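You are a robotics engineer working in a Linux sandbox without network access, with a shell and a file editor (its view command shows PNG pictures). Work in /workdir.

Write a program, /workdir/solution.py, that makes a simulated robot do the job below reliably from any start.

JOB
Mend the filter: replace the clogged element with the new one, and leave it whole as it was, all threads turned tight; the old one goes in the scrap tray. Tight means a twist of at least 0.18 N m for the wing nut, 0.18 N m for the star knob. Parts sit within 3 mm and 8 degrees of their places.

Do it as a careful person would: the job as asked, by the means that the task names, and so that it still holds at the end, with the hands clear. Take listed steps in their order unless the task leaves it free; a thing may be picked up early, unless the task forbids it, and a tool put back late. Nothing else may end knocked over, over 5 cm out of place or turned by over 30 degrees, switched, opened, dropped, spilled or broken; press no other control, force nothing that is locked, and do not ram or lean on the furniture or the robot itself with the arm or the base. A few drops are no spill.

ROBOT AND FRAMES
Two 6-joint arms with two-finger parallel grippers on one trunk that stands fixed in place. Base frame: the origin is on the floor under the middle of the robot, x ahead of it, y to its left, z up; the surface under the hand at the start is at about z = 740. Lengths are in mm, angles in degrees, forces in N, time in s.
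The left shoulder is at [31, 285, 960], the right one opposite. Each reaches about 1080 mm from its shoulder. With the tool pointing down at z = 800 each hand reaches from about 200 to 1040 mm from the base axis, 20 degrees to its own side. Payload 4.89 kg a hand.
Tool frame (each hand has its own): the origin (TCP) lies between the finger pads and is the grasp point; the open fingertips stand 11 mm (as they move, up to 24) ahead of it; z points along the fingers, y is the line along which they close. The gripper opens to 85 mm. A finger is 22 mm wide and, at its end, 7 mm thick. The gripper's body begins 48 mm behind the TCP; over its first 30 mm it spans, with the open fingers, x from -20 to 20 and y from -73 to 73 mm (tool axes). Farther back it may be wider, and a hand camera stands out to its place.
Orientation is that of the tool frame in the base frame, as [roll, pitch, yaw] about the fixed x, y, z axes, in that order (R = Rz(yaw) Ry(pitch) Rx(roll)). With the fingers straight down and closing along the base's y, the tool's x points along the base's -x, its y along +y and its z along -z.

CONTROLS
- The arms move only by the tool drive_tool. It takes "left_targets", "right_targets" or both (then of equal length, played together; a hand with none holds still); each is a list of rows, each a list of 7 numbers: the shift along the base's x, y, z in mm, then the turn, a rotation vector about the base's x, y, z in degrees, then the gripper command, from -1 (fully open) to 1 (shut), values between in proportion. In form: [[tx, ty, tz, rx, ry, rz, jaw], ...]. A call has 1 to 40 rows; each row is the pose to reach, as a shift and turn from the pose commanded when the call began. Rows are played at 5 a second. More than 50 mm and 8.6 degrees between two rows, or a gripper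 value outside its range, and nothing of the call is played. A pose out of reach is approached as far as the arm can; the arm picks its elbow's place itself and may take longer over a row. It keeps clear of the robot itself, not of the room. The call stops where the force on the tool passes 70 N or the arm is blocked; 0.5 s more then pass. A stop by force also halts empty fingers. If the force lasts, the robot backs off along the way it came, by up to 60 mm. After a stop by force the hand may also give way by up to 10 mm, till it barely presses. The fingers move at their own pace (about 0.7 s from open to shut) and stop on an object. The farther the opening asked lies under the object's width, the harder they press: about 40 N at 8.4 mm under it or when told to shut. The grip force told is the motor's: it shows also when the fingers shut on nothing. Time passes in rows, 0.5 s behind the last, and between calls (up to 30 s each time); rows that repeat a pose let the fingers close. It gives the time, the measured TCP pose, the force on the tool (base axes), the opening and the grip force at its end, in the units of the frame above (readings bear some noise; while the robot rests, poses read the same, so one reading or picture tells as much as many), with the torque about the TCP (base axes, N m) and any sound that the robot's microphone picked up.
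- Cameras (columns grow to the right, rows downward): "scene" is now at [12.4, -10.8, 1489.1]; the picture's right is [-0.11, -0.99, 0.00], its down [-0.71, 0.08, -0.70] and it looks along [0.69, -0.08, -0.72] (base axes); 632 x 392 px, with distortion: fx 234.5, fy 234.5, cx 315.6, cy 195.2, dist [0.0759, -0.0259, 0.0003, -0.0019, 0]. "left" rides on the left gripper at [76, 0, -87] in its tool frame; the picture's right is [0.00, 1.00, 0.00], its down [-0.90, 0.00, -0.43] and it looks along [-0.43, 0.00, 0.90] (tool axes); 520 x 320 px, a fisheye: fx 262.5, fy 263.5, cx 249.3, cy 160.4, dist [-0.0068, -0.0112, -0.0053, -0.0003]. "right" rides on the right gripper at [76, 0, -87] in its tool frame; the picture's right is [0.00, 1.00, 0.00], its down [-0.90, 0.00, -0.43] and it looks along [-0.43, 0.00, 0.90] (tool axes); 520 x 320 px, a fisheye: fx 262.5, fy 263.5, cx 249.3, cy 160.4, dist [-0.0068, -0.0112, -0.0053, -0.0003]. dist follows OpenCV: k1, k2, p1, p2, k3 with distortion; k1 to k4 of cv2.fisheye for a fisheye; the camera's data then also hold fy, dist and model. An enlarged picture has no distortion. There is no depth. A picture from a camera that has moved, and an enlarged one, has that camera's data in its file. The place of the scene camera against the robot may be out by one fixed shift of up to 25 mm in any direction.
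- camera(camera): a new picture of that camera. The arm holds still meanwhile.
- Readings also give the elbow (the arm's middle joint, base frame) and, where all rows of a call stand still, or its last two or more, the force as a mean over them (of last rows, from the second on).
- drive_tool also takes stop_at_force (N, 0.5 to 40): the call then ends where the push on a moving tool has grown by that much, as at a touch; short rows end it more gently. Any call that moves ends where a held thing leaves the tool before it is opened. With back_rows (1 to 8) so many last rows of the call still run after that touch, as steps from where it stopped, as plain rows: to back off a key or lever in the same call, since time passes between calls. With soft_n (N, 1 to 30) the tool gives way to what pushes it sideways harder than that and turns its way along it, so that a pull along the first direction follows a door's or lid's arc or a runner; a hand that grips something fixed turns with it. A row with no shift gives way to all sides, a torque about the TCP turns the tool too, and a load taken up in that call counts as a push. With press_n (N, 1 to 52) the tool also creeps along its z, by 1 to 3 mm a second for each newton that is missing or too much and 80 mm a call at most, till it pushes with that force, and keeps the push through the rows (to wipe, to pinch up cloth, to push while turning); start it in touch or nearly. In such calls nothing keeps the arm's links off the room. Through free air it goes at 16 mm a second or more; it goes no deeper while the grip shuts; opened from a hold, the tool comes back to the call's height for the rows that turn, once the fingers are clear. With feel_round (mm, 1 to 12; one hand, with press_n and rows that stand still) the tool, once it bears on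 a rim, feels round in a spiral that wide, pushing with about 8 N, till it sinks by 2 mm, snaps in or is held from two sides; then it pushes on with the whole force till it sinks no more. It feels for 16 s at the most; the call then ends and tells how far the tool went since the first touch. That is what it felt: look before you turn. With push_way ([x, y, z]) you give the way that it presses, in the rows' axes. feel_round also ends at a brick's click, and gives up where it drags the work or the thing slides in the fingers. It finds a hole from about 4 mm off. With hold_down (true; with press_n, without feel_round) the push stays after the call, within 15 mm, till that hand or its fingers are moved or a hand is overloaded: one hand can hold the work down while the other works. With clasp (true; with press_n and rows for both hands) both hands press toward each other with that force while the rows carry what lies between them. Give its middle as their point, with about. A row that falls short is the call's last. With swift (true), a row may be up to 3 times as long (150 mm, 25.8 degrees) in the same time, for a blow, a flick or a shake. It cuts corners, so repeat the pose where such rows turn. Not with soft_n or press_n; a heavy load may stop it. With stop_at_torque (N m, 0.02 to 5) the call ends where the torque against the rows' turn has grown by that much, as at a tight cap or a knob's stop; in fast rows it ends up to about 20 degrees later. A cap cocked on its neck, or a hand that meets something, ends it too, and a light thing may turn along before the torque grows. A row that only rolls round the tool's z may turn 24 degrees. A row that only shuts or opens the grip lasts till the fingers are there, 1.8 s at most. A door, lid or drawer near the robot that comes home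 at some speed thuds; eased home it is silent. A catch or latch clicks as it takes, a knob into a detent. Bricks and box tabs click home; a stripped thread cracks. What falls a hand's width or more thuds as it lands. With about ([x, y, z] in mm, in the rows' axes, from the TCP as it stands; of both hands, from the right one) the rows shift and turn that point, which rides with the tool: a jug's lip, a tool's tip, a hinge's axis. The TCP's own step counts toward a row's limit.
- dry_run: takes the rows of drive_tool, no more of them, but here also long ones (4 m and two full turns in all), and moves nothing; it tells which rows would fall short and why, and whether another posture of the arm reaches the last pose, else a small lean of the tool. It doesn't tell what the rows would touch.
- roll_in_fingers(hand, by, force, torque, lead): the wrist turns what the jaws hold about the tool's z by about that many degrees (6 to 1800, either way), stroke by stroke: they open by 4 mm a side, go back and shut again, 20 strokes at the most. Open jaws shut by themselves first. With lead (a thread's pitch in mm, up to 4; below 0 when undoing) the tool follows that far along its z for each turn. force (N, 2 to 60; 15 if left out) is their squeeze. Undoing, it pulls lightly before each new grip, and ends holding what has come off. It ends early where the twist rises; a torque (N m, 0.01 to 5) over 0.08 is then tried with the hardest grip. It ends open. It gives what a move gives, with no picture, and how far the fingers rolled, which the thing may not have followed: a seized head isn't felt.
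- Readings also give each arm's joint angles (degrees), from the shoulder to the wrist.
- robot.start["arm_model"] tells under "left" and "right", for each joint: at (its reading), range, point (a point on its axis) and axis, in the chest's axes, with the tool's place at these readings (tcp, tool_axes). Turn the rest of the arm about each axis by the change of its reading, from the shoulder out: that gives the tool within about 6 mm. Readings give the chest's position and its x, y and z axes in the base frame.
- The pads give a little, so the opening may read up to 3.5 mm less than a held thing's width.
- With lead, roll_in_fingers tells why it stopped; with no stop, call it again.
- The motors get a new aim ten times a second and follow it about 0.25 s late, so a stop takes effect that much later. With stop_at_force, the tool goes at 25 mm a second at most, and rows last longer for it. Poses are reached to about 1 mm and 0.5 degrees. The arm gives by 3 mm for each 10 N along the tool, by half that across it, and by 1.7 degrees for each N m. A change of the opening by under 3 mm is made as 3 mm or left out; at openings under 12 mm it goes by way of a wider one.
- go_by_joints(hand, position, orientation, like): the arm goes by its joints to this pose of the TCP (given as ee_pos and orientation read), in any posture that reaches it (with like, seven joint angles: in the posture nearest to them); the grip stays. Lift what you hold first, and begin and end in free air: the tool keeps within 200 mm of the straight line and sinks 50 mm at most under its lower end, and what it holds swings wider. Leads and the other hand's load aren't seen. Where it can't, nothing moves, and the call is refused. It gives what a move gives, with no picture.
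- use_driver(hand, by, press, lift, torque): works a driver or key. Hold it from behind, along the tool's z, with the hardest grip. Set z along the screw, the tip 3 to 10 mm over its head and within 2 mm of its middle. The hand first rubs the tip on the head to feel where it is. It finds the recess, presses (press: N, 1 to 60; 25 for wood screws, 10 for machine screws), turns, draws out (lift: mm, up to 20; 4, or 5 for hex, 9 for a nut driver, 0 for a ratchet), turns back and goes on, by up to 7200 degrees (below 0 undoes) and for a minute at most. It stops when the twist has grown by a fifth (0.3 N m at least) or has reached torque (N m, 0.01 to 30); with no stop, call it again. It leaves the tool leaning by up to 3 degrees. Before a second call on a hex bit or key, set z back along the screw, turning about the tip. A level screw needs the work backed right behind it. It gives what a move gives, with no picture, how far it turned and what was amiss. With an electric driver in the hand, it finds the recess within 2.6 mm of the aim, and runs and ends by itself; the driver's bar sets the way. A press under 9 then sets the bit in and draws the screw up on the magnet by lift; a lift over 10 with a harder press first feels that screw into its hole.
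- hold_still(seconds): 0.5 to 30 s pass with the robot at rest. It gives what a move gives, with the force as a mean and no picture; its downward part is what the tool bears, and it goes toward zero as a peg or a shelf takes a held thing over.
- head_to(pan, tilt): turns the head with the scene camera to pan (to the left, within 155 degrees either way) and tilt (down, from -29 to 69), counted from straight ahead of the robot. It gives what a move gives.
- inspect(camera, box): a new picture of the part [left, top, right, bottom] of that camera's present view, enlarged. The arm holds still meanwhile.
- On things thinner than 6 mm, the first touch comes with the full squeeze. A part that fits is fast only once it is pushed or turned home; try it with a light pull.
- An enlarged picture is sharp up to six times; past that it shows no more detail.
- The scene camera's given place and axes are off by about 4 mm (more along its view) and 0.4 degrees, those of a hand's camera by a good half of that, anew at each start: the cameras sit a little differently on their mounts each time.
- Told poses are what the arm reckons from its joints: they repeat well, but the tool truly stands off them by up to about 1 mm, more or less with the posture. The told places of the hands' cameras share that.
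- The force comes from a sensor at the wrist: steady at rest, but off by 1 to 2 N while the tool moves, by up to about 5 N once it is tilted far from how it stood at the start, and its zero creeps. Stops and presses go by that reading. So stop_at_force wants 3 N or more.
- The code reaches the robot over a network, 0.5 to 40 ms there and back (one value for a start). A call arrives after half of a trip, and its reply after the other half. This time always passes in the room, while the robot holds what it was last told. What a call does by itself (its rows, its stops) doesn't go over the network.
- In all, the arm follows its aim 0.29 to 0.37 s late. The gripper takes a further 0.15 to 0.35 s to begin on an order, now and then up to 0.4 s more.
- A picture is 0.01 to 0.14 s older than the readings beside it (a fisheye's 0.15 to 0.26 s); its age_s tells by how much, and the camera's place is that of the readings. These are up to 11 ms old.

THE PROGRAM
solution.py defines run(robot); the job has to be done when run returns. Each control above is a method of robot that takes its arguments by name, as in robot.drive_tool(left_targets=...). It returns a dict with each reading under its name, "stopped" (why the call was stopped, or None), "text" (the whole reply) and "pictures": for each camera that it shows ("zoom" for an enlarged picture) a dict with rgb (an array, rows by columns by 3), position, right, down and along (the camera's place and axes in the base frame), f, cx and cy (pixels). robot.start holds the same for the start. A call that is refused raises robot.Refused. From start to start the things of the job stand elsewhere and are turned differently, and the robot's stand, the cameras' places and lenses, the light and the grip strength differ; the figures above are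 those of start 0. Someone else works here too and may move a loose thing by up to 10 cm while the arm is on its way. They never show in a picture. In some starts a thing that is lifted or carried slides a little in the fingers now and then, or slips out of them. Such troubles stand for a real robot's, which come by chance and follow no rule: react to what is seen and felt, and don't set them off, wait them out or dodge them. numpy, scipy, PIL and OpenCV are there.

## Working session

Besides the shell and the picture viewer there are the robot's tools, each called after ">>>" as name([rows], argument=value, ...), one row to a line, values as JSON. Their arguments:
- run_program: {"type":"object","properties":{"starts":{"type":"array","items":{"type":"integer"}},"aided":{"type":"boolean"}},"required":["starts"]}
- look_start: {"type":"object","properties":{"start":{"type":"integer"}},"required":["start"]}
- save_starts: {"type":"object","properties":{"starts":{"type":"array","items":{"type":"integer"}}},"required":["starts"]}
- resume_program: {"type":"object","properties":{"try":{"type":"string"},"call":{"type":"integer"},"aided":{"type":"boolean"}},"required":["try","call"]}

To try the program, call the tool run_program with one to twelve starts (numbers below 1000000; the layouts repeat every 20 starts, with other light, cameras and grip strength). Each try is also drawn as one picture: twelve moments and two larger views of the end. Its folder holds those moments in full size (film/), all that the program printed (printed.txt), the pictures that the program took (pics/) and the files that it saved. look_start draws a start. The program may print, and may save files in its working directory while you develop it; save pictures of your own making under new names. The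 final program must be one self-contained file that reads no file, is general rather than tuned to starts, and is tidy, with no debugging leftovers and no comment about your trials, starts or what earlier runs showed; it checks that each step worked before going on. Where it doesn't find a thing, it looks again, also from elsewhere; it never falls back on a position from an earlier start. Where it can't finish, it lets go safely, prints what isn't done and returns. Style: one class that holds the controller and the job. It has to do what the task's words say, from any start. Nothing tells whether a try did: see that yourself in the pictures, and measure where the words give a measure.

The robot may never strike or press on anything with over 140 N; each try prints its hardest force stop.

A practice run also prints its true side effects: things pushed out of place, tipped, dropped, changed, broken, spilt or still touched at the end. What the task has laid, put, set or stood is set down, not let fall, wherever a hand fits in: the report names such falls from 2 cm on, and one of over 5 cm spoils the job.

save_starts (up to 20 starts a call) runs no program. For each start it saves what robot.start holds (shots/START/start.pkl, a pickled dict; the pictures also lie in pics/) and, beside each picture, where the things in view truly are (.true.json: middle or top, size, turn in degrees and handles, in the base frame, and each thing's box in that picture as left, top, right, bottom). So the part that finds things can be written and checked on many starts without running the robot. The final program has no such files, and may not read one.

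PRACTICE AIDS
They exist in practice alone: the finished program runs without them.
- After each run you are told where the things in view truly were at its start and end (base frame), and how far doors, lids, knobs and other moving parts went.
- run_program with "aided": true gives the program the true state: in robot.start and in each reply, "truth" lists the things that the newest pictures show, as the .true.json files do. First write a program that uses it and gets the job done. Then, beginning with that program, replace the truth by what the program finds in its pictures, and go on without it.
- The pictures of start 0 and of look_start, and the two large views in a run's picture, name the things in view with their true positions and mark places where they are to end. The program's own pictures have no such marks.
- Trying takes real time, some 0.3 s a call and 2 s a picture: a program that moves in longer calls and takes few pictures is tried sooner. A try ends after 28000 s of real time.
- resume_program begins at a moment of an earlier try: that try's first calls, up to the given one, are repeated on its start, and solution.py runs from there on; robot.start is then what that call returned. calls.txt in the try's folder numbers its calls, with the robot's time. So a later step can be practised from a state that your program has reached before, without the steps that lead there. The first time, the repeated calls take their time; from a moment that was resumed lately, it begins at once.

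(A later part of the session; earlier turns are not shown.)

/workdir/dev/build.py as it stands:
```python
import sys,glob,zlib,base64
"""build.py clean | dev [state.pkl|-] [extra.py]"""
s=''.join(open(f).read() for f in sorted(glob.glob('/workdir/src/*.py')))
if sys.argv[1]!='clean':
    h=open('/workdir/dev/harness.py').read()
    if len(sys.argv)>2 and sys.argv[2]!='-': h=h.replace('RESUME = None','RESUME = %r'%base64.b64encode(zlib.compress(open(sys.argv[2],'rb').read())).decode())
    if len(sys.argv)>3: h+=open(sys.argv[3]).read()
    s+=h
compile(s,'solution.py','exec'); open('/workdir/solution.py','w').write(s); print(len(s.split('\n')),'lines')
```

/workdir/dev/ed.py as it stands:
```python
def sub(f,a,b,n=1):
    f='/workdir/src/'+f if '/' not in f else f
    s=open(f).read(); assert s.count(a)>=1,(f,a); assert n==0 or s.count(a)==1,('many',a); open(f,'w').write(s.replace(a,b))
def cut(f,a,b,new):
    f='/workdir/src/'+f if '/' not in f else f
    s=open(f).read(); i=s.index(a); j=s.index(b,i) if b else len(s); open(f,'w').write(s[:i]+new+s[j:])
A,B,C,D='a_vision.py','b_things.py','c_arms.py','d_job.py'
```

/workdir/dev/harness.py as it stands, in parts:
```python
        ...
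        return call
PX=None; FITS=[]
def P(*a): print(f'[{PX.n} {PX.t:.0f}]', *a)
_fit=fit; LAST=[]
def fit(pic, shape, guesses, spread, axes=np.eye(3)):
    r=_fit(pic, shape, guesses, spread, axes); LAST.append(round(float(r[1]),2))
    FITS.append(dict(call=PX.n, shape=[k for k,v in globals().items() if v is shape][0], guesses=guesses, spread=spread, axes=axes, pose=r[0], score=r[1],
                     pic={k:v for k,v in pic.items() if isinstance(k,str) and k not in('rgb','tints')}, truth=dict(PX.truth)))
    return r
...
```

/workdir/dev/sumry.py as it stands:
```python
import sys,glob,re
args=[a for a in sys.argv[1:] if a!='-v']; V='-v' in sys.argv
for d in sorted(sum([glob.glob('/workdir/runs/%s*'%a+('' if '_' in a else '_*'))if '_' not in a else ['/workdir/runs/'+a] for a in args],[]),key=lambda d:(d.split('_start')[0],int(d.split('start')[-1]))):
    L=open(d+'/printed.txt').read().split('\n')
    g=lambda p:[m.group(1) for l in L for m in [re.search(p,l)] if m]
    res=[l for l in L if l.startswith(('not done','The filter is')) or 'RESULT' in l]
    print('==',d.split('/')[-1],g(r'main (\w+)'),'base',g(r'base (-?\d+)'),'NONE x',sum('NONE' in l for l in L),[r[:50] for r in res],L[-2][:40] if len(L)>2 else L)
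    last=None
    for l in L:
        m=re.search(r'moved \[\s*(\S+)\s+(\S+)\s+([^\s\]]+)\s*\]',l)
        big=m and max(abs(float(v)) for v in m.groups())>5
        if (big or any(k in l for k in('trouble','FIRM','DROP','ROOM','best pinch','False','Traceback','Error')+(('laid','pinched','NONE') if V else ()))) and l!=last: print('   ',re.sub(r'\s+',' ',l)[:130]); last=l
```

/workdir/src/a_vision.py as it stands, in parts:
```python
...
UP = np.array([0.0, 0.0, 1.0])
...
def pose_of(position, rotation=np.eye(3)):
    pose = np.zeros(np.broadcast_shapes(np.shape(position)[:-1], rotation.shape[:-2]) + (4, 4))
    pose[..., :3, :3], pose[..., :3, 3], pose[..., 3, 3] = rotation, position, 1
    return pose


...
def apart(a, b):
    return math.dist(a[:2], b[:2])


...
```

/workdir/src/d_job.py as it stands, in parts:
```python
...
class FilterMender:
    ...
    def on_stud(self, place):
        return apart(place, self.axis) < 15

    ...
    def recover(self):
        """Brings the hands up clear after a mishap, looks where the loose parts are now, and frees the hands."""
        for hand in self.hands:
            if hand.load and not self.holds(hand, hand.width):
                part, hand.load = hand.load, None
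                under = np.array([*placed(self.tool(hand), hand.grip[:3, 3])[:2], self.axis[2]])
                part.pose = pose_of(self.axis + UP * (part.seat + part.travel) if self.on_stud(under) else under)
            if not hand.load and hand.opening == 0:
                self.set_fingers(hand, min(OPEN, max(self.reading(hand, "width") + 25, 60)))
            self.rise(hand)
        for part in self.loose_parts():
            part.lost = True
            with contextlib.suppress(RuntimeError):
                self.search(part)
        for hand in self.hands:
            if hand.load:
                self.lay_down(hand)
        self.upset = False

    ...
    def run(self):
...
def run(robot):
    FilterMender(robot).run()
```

>>> run_program(starts=[0,1,2,3,4,9], aided=true)

```text
start 0: the program ran to its end; ended at 568 s after 378 calls; force stops 0; side effects: none; picture: runs/042_start0/film.png
truly, at the start (base frame, mm): new element middle [643.0, -268.0, 772.0], turned 146.0 degrees; filter hood middle [620.0, -130.0, 843.0], turned -90.0 degrees; star knob middle [620.0, -130.0, 919.0], turned -90.0 degrees; scrap top [700.0, 230.0, 744.0], turned -90.0 degrees
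truly, at the end (base frame, mm): new element middle [643.0, -268.0, 772.0], turned 146.0 degrees; filter hood middle [620.0, -130.0, 843.0], turned -90.0 degrees; star knob middle [1039.0, -12.0, 753.0], turned -76.0 degrees; scrap top [700.0, 230.0, 744.0], turned -90.0 degrees
0.  ] 
trouble: the star knob is not to be seen
[191 284]   match r new element [0.71, 0.71] [ 642.92 -267.32  740.05] 28 t0 err [0.   0.64 0.05] tilt 0
[192 284]   match r star knob [0.28, 0.39] NONE [664.64 139.42 740.  ] 
[209 309]   match r star knob [0.21, 0.35] NONE [648.64 147.42 740.  ] 
[210 309]   match r star knob [0.18, 0.31] NONE [732.64 147.42 740.  ] 
[224 338]   match r star knob [0.24, 0.33] NONE [640.64 139.42 740.  ] 
trouble: the star knob is not to be seen
[228 347]   match r new element [0.7, 0.71] [ 643.06 -267.75  740.04] 46 t0 err [0.14 0.21 0.04] tilt 0
[245 361]   match r star knob [0.22, 0.33] NONE [648.64 147.42 740.  ] 
[246 361]   match r star knob [0.19, 0.32] NONE [736.64 147.42 740.  ] 
[260 390]   match r star knob [0.22, 0.33] NONE [640.64 139.42 740.  ] 
[264 398]   match r star knob [0.27, 0.36] NONE [664.64 139.42 740.  ] 
trouble: the star knob is not to be seen
[265 398]   match r new element [0.7, 0.38] [ 643.16 -267.87  740.  ] -0 t0 err [0.16 0.13 0.  ] tilt 0
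[266 398]   match r star knob [0.27, 0.45] NONE [664.64 139.42 740.  ] 
[283 422]   match r star knob [0.22, 0.35] NONE [648.64 147.42 740.  ] 
[284 422]   match r star knob [0.17, 0.3] NONE [732.64 147.42 740.  ] 
[298 451]   match r star knob [0.24, 0.32] NONE [640.64 139.42 740.  ] 
trouble: the star knob is not to be seen
[302 460]   match r new element [0.71, 0.39] [ 644.04 -267.38  740.  ] -0 t0 err [1.04 0.62 0.  ] tilt 0
[319 473]   match r star knob [0.21, 0.4] NONE [648.64 147.42 740.  ] 
[320 473]   match r star knob [0.19, 0.28] NONE [736.64 147.42 740.  ] 
[334 503]   match r star knob [0.22, 0.32] NONE [636.64 143.42 740.  ] 
trouble: the star knob is not to be seen
[338 511]   match r new element [0.71, 0.7] [ 643.16 -267.6   740.  ] -0 t0 err [0.16 0.4  0.  ] tilt 0
[355 525]   match r star knob [0.23, 0.36] NONE [648.64 147.42 740.  ] 
[356 525]   match r star knob [0.19, 0.34] NONE [732.64 147.42 740.  ] 
[370 554]   match r star knob [0.21, 0.3] NONE [640.64 139.42 740.  ] 
trouble: the star knob is not to be seen
[373 562] STEP withdraw
[374 562]   match r new element [0.7, 0.34] [ 643.49 -267.35  740.  ] -0 t0 err [0.49 0.65 0.  ] tilt 0
not done: take the star knob off; take the hood off; take the wing nut off; take the retaining plate off; put the clogged element in the tray; fit the new element; fit the retaining plate; fit the wing nut; fit the hood; fit the star knob; see that the clogged element is still in the tray
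[378 568] END

start 1: the program ran to its end; ended at 947 s after 595 calls; force stops 0; side effects: none; picture: runs/042_start1/film.png
truly, at the start (base frame, mm): new element middle [634.0, -236.0, 772.0], turned -144.0 degrees; filter hood middle [620.0, -80.0, 843.0], turned -90.0 degrees; star knob middle [620.0, -80.0, 919.0], turned -90.0 degrees; scrap top [700.0, 280.0, 744.0], turned -90.0 degrees
truly, at the end (base frame, mm): filter hood middle [621.0, -80.0, 843.0], turned -90.0 degrees; star knob middle [620.0, -80.0, 919.0], turned -74.0 degrees; clogged element middle [693.0, 280.0, 776.0], turned 150.0 degrees; scrap top [700.0, 280.0, 744.0], turned -90.0 degrees
76.1 yaw 0 F [ 0.  -0.3  0.6] Tz 0.02 w 34.4 g 35.8
[487 743]   grip hood [0.63, 0.51] True moved [-0.    1.04 -0.04] tilt 0.0 foot [622.41 -78.35 934.53] err [ 1.41  1.65 -0.47] tilt 0
[493 756]   touch True -0.1 z 916.0 yaw 0 F [-0.1  0.3 -1.3] Tz 0.03 w 34.4 g 35.5
[494 756]   grip hood [0.62, 0.66] True moved [-0.   -0.25 -0.17] tilt 0.5 foot [622.01 -78.02 780.01] err [1.01 1.43 0.  ] tilt 0
[499 762]   match r hood [0.7] [622.75 -78.47 779.38] -0 t0 err [ 1.75  1.53 -0.62] tilt 0
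done: fit the hood
[499 762] STEP install star knob
[502 765]   match r star knob [0.65] [592.12  89.2  739.9 ] 0 t0 err [ 2.12  1.2  -0.1 ] tilt 0 dyaw 0
[507 773]   match r star knob [0.72] [591.65  88.53 739.9 ] 0 t0 err [ 1.65  0.53 -0.1 ] tilt 0 dyaw 0
[509 776]   grasp r star knob [592.12  89.2  770.9    0.42   0.  ] z 771.2 yaw 0 F [-0.3  0.5  0.7] Tz 0.01 w 32.3 g 35.8
[514 782]   grip star knob [0.7, 0.71] True moved [-0.01  1.49  0.24] tilt 0.4 foot [620.94 -77.48 981.86] err [ 2.03  1.56 -0.14] tilt 1 dyaw 1
[518 789]   touch True -1.1 z 942.9 yaw -0 F [0.3 0.7 0.7] Tz 0.04 w 32.3 g 35.8
[519 789]   grip star knob [0.74, 0.74] True moved [ 0.01  0.1  -0.25] tilt 0.2 foot [621.4  -79.04 911.61] err [ 1.39  1.   -0.39] tilt 0 dyaw -0
[524 793]   match r star knob [0.65] [621.35 -78.95 911.79] 2 t0 err [ 1.35  1.05 -0.21] tilt 0 dyaw -0
[527 796]   match r star knob [0.66] [621.48 -78.88 911.75] 2 t0 err [ 1.48  1.12 -0.25] tilt 0 dyaw -0
[533 803]   grasp r star knob [621.48 -78.88 942.75   1.85   0.  ] z 942.7 yaw 2 F [ 0.9 -2.   1. ] Tz 0.02 w 32.8 g 35.7
[575 919]   screw 149d:0.04 -7N/4 300d:0.04 300d:0.04 300d:0.03 300d:0.05 300d:0.04 300d:0.05 *211d:-0.14 8d:0.33 3d:0.37 3d:0.39 3d:0.49 z 936.6 yaw -75 F [1.7 0.2 0.4] Tz 0.49 w 32.3 g 36.1
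[580 923]   match r star knob [0.64] [621.83 -78.95 906.2 ] 46 t0 err [1.83 1.05 0.2 ] tilt 0 dyaw 0
done: fit the star knob
[580 923] STEP check_scrap clogged element
[582 923]   match r scrap tray [0.26] NONE [ 641.58 -151.09  739.9 ] 
[584 923]   match l scrap tray [0.7] [693.88 280.55 739.9 ] 90 t0 err [-6.12  0.55]
[585 923]   match r clogged element [0.08, 0.07] NONE [989.58 248.91 739.9 ] 
[586 923]   match l clogged element [0.67, 0.39] [689.78 278.82 739.9 ] -0 t0 err [-3.22 -1.18 -4.1 ] tilt 0
[591 940]   match l clogged element [0.62, 0.62] [692.03 278.93 739.9 ] -0 t0 err [-0.97 -1.07 -4.1 ] tilt 0
done: see that the clogged element is still in the tray
[591 940] STEP withdraw
The filter is mended.
[595 946] END

start 2: the program ran to its end; ended at 1269 s after 778 calls; force stops 0; side effects: none; picture: runs/042_start2/film.png
truly, at the start (base frame, mm): new element middle [763.0, -249.0, 772.0], turned -66.0 degrees; filter hood middle [720.0, 70.0, 843.0], turned -90.0 degrees; star knob middle [720.0, 70.0, 919.0], turned -90.0 degrees; scrap top [800.0, 430.0, 744.0], turned -90.0 degrees
truly, at the end (base frame, mm): filter hood middle [719.0, 70.0, 843.0], turned -90.0 degrees; star knob middle [720.0, 70.0, 919.0], turned -134.0 degrees; clogged element middle [801.0, 430.0, 776.0], turned -75.0 degrees; scrap top [800.0, 430.0, 744.0], turned -90.0 degrees
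d [-1.19 -0.37  1.28] tilt 0.2 foot [723.18  69.21 933.8 ] err [ 1.99  0.21 -0.2 ] tilt 0
[677 1086]   touch True -1.2 z 916.4 yaw -0 F [ 0.   0.8 -3.3] Tz -0.03 w 34.5 g 39.3
[678 1086]   grip hood [0.65, 0.66] True moved [-0.04  0.23 -0.22] tilt 0.2 foot [721.03  70.67 780.1 ] err [2.27 0.56 0.1 ] tilt 0
[683 1091]   match r hood [0.7] [722.29  70.85 780.11] -0 t0 err [3.29 0.85 0.11] tilt 0
done: fit the hood
[683 1091] STEP install star knob
[686 1094]   match r star knob [0.68] [554.56  42.3  740.9 ] -0 t0 err [2.56 1.3  0.9 ] tilt 0 dyaw -0
[691 1103]   match r star knob [0.7] [553.25  41.91 740.9 ] -0 t0 err [1.25 0.91 0.9 ] tilt 0 dyaw -0
[693 1105]   grasp r star knob [554.56  42.3  771.9   -0.3    0.  ] z 771.5 yaw -0 F [-0.1  0.3  0. ] Tz -0.01 w 33.1 g 39.6
[698 1110]   grip star knob [0.54, 0.64] True moved [-1.29  1.68  0.93] tilt 0.3 foot [723.66  72.99 982.08] err [ 1.74 -0.01  0.07] tilt 1 dyaw 1
[702 1118]   touch True -1.3 z 943.7 yaw -0 F [-0.3  0.1  0.3] Tz -0.01 w 32.8 g 39.8
[703 1118]   grip star knob [0.69, 0.69] True moved [-0.02  0.15 -0.29] tilt 0.3 foot [721.9   70.67 912.46] err [1.86 0.73 0.46] tilt 0 dyaw -0
[708 1122]   match r star knob [0.69] [721.93  70.62 913.21] -1 t0 err [1.93 0.62 1.21] tilt 0 dyaw -0
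[711 1124]   match r star knob [0.69] [721.8   70.43 913.11] -1 t0 err [1.8  0.43 1.11] tilt 0 dyaw -0
[717 1131]   grasp r star knob [721.8   70.43 944.11  -1.38   0.  ] z 943.5 yaw -1 F [-0.2 -1.6 -0.2] Tz -0.01 w 32.8 g 39.6
[757 1241]   screw 138d:0.03 -7N/5 300d:-0.02 300d:0.00 300d:0.01 300d:-0.01 300d:0.00 300d:0.01 *223d:-0.19 8d:0.25 4d:0.35 3d:0.37 z 937.5 yaw -78 F [-2.4 -1.4  0.6] Tz 0.37 w 32.5 g 40.0
[762 1245]   match r star knob [0.64] [721.9   70.52 907.13] -14 t0 err [1.9  0.52 1.13] tilt 0 dyaw -0
done: fit the star knob
[762 1245] STEP check_scrap clogged element
[764 1245]   match r scrap tray [0.22] NONE [737.83  -1.3  740.9 ] 
[766 1245]   match l scrap tray [0.7] [799.91 432.28 740.9 ] 90 t0 err [-0.09  2.28]
[767 1245]   match r clogged element [0.17, 0.46] NONE [341.83  82.7  740.9 ] 
[768 1245]   match l clogged element [0.23, 0.37] NONE [769.83 430.7  740.9 ] 
[769 1245]   match l clogged element [0.69, 0.38] [804.9  432.35 740.9 ] -0 t0 err [ 3.9   2.35 -3.1 ] tilt 0
[774 1262]   match l clogged element [0.65, 0.67] [802.6  431.35 741.  ] 18 t0 err [ 1.43  1.29 -3.  ] tilt 0
done: see that the clogged element is still in the tray
[774 1262] STEP withdraw
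The filter is mended.
[778 1269] END

start 3: the program ran to its end; ended at 1038 s after 655 calls; force stops 0; side effects: none; picture: runs/042_start3/film.png
truly, at the start (base frame, mm): new element middle [665.0, -200.0, 772.0], turned 91.0 degrees; filter hood middle [620.0, -30.0, 843.0], turned -90.0 degrees; star knob middle [620.0, -30.0, 919.0], turned -90.0 degrees; scrap top [700.0, 330.0, 744.0], turned -90.0 degrees
truly, at the end (base frame, mm): filter hood middle [619.0, -29.0, 843.0], turned -90.0 degrees; star knob middle [620.0, -30.0, 919.0], turned -70.0 degrees; clogged element middle [697.0, 334.0, 776.0], turned -90.0 degrees; scrap top [700.0, 330.0, 744.0], turned -90.0 degrees
moved [ 0.   -0.19  0.26] tilt 0.1 foot [618.76 -28.96 778.81] err [-0.13  0.15 -1.19] tilt 0
[557 839]   match r hood [0.7] [619.09 -28.86 779.4 ] -0 t0 err [ 0.09  0.14 -0.6 ] tilt 0
done: fit the hood
[557 839] STEP install star knob
[559 839]   match r star knob [0.71, 0.71] [589.21 138.17 739.9 ] 1 t0 err [ 0.21  0.17 -0.1 ] tilt 0 dyaw 0
[562 847]   match r star knob [0.67, 0.67] [588.87 138.18 739.93] 1 t0 err [-0.15  0.22 -0.07] tilt 0 dyaw 0
[565 854]   match r star knob [0.65, 0.66] [589.04 138.41 739.96] 1 t0 err [ 0.01  0.44 -0.04] tilt 0 dyaw 0
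[570 867]   match r star knob [0.7] [588.28 138.52 739.96] 1 t0 err [-0.72  0.52 -0.04] tilt 0 dyaw 0
[572 870]   grasp r star knob [589.04 138.41 770.96   1.12   0.  ] z 771.3 yaw 1 F [-0.7  0.4 -0.5] Tz 0.0 w 32.8 g 30.9
[577 876]   grip star knob [0.57, 0.64] True moved [-1.15 -0.08  1.2 ] tilt 0.2 foot [619.64 -29.72 981.46] err [-0.38  1.23 -1.54] tilt 0 dyaw 0
[581 883]   touch True -1.6 z 943.4 yaw -0 F [0.1 0.5 0.2] Tz 0.0 w 32.8 g 31.7
[582 883]   grip star knob [0.68, 0.68] True moved [ 0.    0.09 -0.08] tilt 0.5 foot [619.62 -29.38 910.93] err [-0.31  0.71 -1.07] tilt 0 dyaw -0
[587 888]   match r star knob [0.69] [619.22 -29.42 912.01] 1 t0 err [-0.78  0.58  0.01] tilt 0 dyaw 0
[590 890]   match r star knob [0.69] [619.2  -29.29 912.03] 1 t0 err [-0.8   0.71  0.03] tilt 0 dyaw 0
[596 898]   grasp r star knob [619.2  -29.29 943.03   1.12   0.  ] z 943.4 yaw 1 F [ 0.5  0.3 -0.7] Tz -0.01 w 32.8 g 31.4
[634 1012]   screw 144d:0.04 -10N/10 300d:0.02 300d:0.02 300d:0.02 300d:0.02 300d:0.03 300d:0.02 *218d:-0.18 8d:0.31 3d:0.44 z 937.5 yaw -72 F [-2.5 -0.4  1.5] Tz 0.44 w 32.4 g 31.5
[639 1016]   match r star knob [0.67] [619.34 -29.17 905.94] 50 t0 err [-0.66  0.83 -0.06] tilt 0 dyaw -0
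done: fit the star knob
[639 1016] STEP check_scrap clogged element
[641 1016]   match r scrap tray [0.26] NONE [ 643.29 -101.36  739.9 ] 
[643 1016]   match l scrap tray [0.71] [694.37 330.01 739.9 ] 90 t0 err [-5.63  0.01]
[644 1016]   match r clogged element [0.24, 0.44] NONE [1027.29  102.64  739.9 ] 
[645 1016]   match r clogged element [0.04, 0.07] NONE [967.29 302.64 739.9 ] 
[646 1016]   match l clogged element [0.7, 0.31] [693.95 333.4  739.9 ] -0 t0 err [-3.05 -0.6  -4.1 ] tilt 0
[651 1032]   match l clogged element [0.66, 0.66] [695.22 333.36 739.9 ] -0 t0 err [-1.78 -0.64 -4.1 ] tilt 0
done: see that the clogged element is still in the tray
[651 1032] STEP withdraw
The filter is mended.
[655 1038] END

start 4: the program ran to its end; ended at 1693 s after 1057 calls; force stops 0; side effects: none; picture: runs/042_start4/film.png
truly, at the start (base frame, mm): new element middle [671.0, 304.0, 772.0], turned -136.0 degrees; filter hood middle [780.0, 30.0, 843.0], turned 90.0 degrees; star knob middle [780.0, 30.0, 919.0], turned 90.0 degrees; scrap top [700.0, -330.0, 744.0], turned 90.0 degrees; leaflet middle [489.0, 287.0, 873.0], turned 94.0 degrees; scrap tray middle [700.0, -330.0, 755.0], turned 90.0 degrees
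truly, at the end (base frame, mm): new element middle [671.0, 304.0, 772.0], turned -136.0 degrees; filter hood middle [782.0, 26.0, 850.0], turned 93.0 degrees; star knob middle [749.0, 197.0, 753.0], turned 180.0 degrees; scrap top [700.0, -330.0, 744.0], turned 90.0 degrees; leaflet middle [489.0, 287.0, 873.0], turned 94.0 degrees
l hood [0.15, 0.25] NONE [604.01 177.79 739.9 ] 
[986 1553]   match l hood [0.15, 0.26] NONE [496.01 613.79 739.9 ] 
[995 1572]   match r hood [0.18, 0.29] NONE [632.01 201.79 739.9 ] 
[996 1572]   match r hood [0.15, 0.32] NONE [536.01  69.79 739.9 ] 
trouble: the hood is not to be seen
[996 1572] STEP withdraw
[998 1572]   match l star knob [0.23, 0.34] NONE [ 648.01 -246.21  739.9 ] 
[999 1572]   match l star knob [0.25, 0.28] NONE [ 736.01 -250.21  739.9 ] 
[1000 1572]   match r star knob [0.63, 0.63] [745.97 201.51 740.1 ] -1 t1 err [-3.27  4.36  0.1 ] tilt 0 dyaw -1
[1001 1572]   match r hood [0.22, 0.25] NONE [632.01 201.79 739.9 ] 
[1002 1572]   match r hood [0.17, 0.32] NONE [536.01  69.79 739.9 ] 
[1003 1572]   match l hood [0.22, 0.29] NONE [692.01 113.79 739.9 ] 
[1004 1572]   match l hood [0.12, 0.19] NONE [324.01 241.79 739.9 ] 
[1005 1572]   match l hood [0.09, 0.17] NONE [308.01 125.79 739.9 ] 
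[1011 1621]   match l hood [0.24, 0.29] NONE [664.01 241.79 739.9 ] 
[1012 1621]   match l hood [0.27, 0.24] NONE [ 688.01 -186.21  739.9 ] 
[1013 1621]   match l hood [0.25, 0.35] NONE [ 628.01 -266.21  739.9 ] 
[1017 1630]   match l hood [0.18, 0.16] NONE [ 684.01 -150.21  739.9 ] 
[1018 1630]   match l hood [0.17, 0.28] NONE [664.01 281.79 739.9 ] 
[1019 1630]   match l hood [0.24, 0.32] NONE [564.01 421.79 739.9 ] 
[1023 1640]   match l hood [0.21, 0.27] NONE [628.01 245.79 739.9 ] 
[1024 1640]   match l hood [0.2, 0.28] NONE [ 600.01 -270.21  739.9 ] 
[1025 1640]   match l hood [0.08, 0.17] NONE [464.01 -22.21 739.9 ] 
[1031 1654]   match r hood [0.23, 0.26] NONE [664.01 221.79 739.9 ] 
[1032 1654]   match r hood [0.24, 0.31] NONE [ 684.01 -226.21  739.9 ] 
[1038 1664]   match l hood [0.17, 0.25] NONE [608.01 305.79 739.9 ] 
[1039 1664]   match l hood [0.14, 0.23] NONE [604.01 177.79 739.9 ] 
[1040 1664]   match l hood [0.16, 0.21] NONE [500.01 609.79 739.9 ] 
[1044 1674]   match l hood [0.14, 0.15] NONE [312.01 177.79 739.9 ] 
[1050 1683]   match r hood [0.18, 0.26] NONE [632.01 205.79 739.9 ] 
[1051 1683]   match r hood [0.15, 0.33] NONE [536.01  69.79 739.9 ] 
[1053 1683]   match l new element [0.72, 0.72] [670.95 303.43 739.9 ] -0 t0 err [-0.05 -0.57 -0.1 ] tilt 0
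not done: take the hood off; take the wing nut off; take the retaining plate off; put the clogged element in the tray; fit the new element; fit the retaining plate; fit the wing nut; fit the hood; fit the star knob; see that the clogged element is still in the tray
[1057 1693] END

start 9: the program ran to its end; ended at 1667 s after 1090 calls; force stops 0; side effects: fl hood on the floor; picture: runs/042_start9/film.png
truly, at the start (base frame, mm): new element middle [818.0, 309.0, 772.0], turned 63.0 degrees; filter hood middle [780.0, 30.0, 843.0], turned 90.0 degrees; star knob middle [780.0, 30.0, 919.0], turned 90.0 degrees; scrap top [700.0, -330.0, 744.0], turned 90.0 degrees; leaflet middle [542.0, 291.0, 873.0], turned 92.0 degrees
truly, at the end (base frame, mm): new element middle [818.0, 309.0, 772.0], turned 63.0 degrees; retaining plate middle [780.0, 30.0, 849.0], turned 90.0 degrees; filter hood middle [276.0, -133.0, 63.0], turned 128.0 degrees; wing nut middle [780.0, 30.0, 870.0], turned 90.0 degrees; star knob middle [749.0, 198.0, 753.0], turned -59.0 degrees; clogged element middle [780.0, 30.0, 812.0], turned 90.0 degrees; scrap top [700.0, -330.0, 744.0], turned 90.0 degrees; leaflet middle [541.0, 291.0, 873.0], turned 92.0 degrees
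tch l hood [0.18, 0.25] NONE [760.6  326.04 740.4 ] 
[1002 1514]   match l hood [0.19, 0.25] NONE [784.6  238.04 740.4 ] 
[1003 1514]   match l hood [0.24, 0.19] NONE [ 700.6  -197.96  740.4 ] 
[1007 1521]   match l hood [0.16, 0.28] NONE [632.6  566.04 740.4 ] 
[1008 1521]   match l hood [0.2, 0.17] NONE [ 660.6  -161.96  740.4 ] 
[1015 1532]   match l hood [0.18, 0.3] NONE [580.6   82.04 740.4 ] 
[1019 1538]   match l hood [0.17, 0.21] NONE [536.6  630.04 740.4 ] 
[1020 1538]   match l hood [0.15, 0.22] NONE [788.6  290.04 740.4 ] 
[1021 1538]   match l hood [0.28, 0.23] NONE [616.6  338.04 740.4 ] 
[1025 1548]   match l hood [0.2, 0.24] NONE [372.6  590.04 740.4 ] 
[1034 1559]   match r hood [0.28, 0.33] NONE [740.6  -69.96 740.4 ] 
trouble: the hood is not to be seen
[1034 1559] STEP withdraw
[1036 1559]   match l star knob [0.25, 0.36] NONE [ 648.6  -241.96  740.4 ] 
[1037 1559]   match l star knob [0.23, 0.34] NONE [ 732.6  -241.96  740.4 ] 
[1038 1559]   match r star knob [0.64, 0.63] [748.83 203.32 740.4 ] 2 t0 err [-0.17  5.32  0.4 ] tilt 0 dyaw 1
[1039 1559]   match r hood [0.29, 0.35] NONE [740.6  -69.96 740.4 ] 
[1040 1559]   match l hood [0.22, 0.36] NONE [324.6  250.04 740.4 ] 
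[1041 1559]   match l hood [0.2, 0.29] NONE [696.6  114.04 740.4 ] 
[1042 1559]   match l hood [0.19, 0.27] NONE [760.6  326.04 740.4 ] 
[1051 1607]   match l hood [0.18, 0.28] NONE [784.6  234.04 740.4 ] 
[1052 1607]   match l hood [0.24, 0.19] NONE [ 700.6  -197.96  740.4 ] 
[1056 1614]   match l hood [0.15, 0.28] NONE [632.6  566.04 740.4 ] 
[1057 1614]   match l hood [0.2, 0.18] NONE [ 660.6  -161.96  740.4 ] 
[1058 1614]   match l hood [0.18, 0.29] NONE [ 604.6  -249.96  740.4 ] 
[1065 1628]   match l hood [0.18, 0.31] NONE [580.6   82.04 740.4 ] 
[1069 1634]   match l hood [0.18, 0.18] NONE [536.6  630.04 740.4 ] 
[1070 1634]   match l hood [0.15, 0.22] NONE [788.6  290.04 740.4 ] 
[1071 1634]   match l hood [0.28, 0.21] NONE [616.6  334.04 740.4 ] 
[1075 1646]   match l hood [0.2, 0.23] NONE [372.6  590.04 740.4 ] 
[1084 1657]   match r hood [0.25, 0.36] NONE [740.6  -69.96 740.4 ] 
[1086 1657]   match l new element [0.75, 0.74] [818.44 309.97 740.4 ] -0 t0 err [0.44 0.97 0.4 ] tilt 0
not done: take the hood off; take the wing nut off; take the retaining plate off; put the clogged element in the tray; fit the new element; fit the retaining plate; fit the wing nut; fit the hood; fit the star knob; see that the clogged element is still in the tray
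[1090 1667] END
```

```bash
cd /workdir; python3 - <<'EOF'
import re,subprocess
out=subprocess.run('python3 dev/sumry.py 042',shell=True,capture_output=True,text=True).stdout.split('\n')
n=0
for l in out:
    if l.startswith('=='): n=0
    n+=1
    if n<16: print(l[:170])
EOF
```

```text
== 042_start0 ['right'] base ['0'] NONE x 27 ['not done: take the star knob off; take the hood of'] [378 568] END
    [104 159] DROP star knob [ 0.49 -1.87 235.91]
    trouble: injected drop
    trouble: the star knob is not where it was
    trouble: the star knob is not to be seen
== 042_start1 ['right'] base ['0'] NONE x 3 ['The filter is mended.'] [595 946] END
== 042_start2 ['right'] base ['0'] NONE x 4 ['The filter is mended.'] [778 1269] END
    [116 173] DROP star knob [-167.64 -29.27 37.47]
    trouble: injected drop
    [130 201] best pinch star knob tilt 179 at [-117.27 35.68 0. ] ('right', array([597.62, 104.63, 767.36, 13.99, -40. ]))
    [146 240] DROP star knob [-167.49 -29.71 26.14]
    trouble: injected drop
    [169 273] best pinch star knob tilt 62 at [-162.3 -33.83 0. ] ('right', array([ 554.85, 25.61, 768.54, -112.56, 30. ]))
    [206 351] DROP star knob [-166.41 -28.26 90.69]
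    trouble: injected drop
    [220 372] best pinch star knob tilt 179 at [-87.3 -26.97 0. ] ('right', array([627.44, 42.83, 767.36, 7.05, -40. ]))
    [243 419] best pinch star knob tilt 62 at [-174.74 -29.87 0. ] ('right', array([535.6 , 44.87, 768.63, 160.42, 30. ]))
== 042_start3 ['right'] base ['0'] NONE x 4 ['The filter is mended.'] [655 1038] END
    [386 574] DROP wing nut [ -0.05 0.43 167.08]
    trouble: injected drop
    [411 604] DROP wing nut [ 0.19 0.28 196.94]
    trouble: injected drop
== 042_start4 ['left'] base ['-180'] NONE x 387 ['not done: take the hood off; take the wing nut off'] [1057 1693] END
    [139 212] DROP hood [-61.29 -21.85 223.84]
    trouble: injected drop
    trouble: the hood is not to be seen
== 042_start9 ['left'] base ['-180'] NONE x 275 ['not done: take the hood off; take the wing nut off'] [1090 1667] END
    [113 172] DROP star knob [ -5.07 30.12 236.41]
    trouble: injected drop
    [127 202] best pinch star knob tilt 62 at [-103.44 339.41 0. ] ('left', array([677.46, 381.64, 768.06, 88.59, 30. ]))
    [193 334] DROP star knob [-153.88 -128.66 105.2 ]
    trouble: injected drop
    [251 435] DROP hood [-216.76 -77.99 223.76]
    trouble: injected drop
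    trouble: the hood is not to be seen
```

View /workdir/runs/042_start4/film.png

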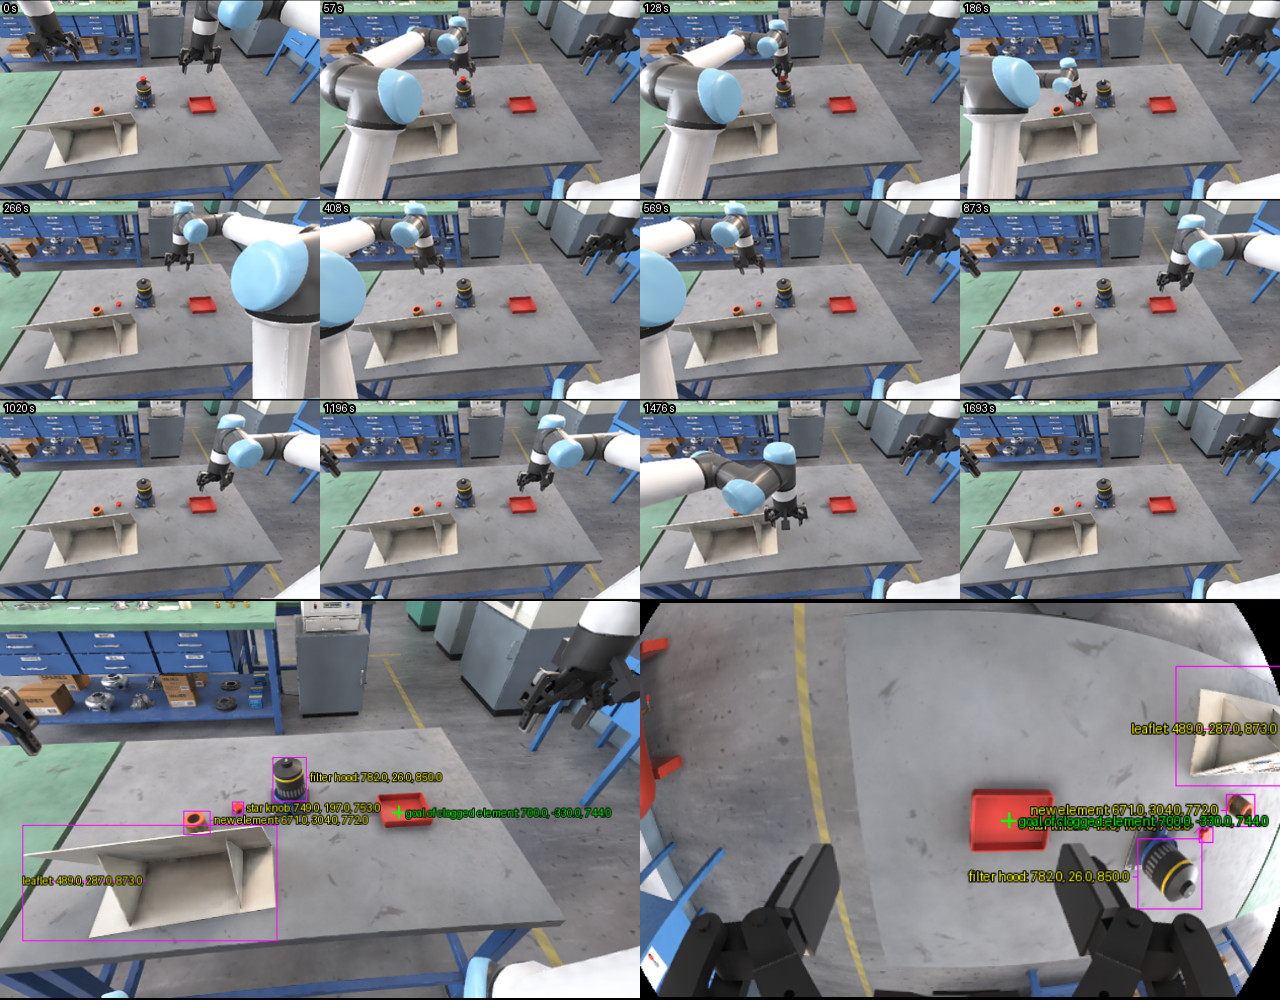

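```bash
cd /workdir && python3 - <<'EOF'
import sys; sys.path.insert(0,'dev')
from ed import *
sub(D,'''                part.pose = pose_of(self.axis + UP * (part.seat + part.travel) if self.on_stud(under) else under)
''','''                over_filter = apart(under, self.axis) < 90  # then it is looked for on the stud first
                part.pose = pose_of(self.axis + UP * (part.seat + part.travel) if over_filter else under)
''')
H='/workdir/dev/harness.py'
sub(H,"PX=None; FITS=[]\n","""PX=None; FITS=[]
import builtins
LOG=open('log.txt','w')
def print(*a):
    builtins.print(*a,file=LOG,flush=True)
    if str(a[0]).startswith(('not done','The filter')) or 'RESULT' in a: builtins.print(*[str(x)[:70] for x in a])
""")
sub('/workdir/dev/sumry.py',"L=open(d+'/printed.txt').read()","L=open(d+('/log.txt' if os.path.exists(d+'/log.txt') else '/printed.txt')).read()")
sub('/workdir/dev/sumry.py',"import sys,glob,re","import sys,glob,re,os")
sub('/workdir/dev/sumry.py',"    last=None\n","    last=None; n=0\n")
sub('/workdir/dev/sumry.py',"and l!=last: print(","and l!=last and (n:=n+1)<22: print(")
EOF
python3 dev/build.py dev
```

```text
1410 lines
```

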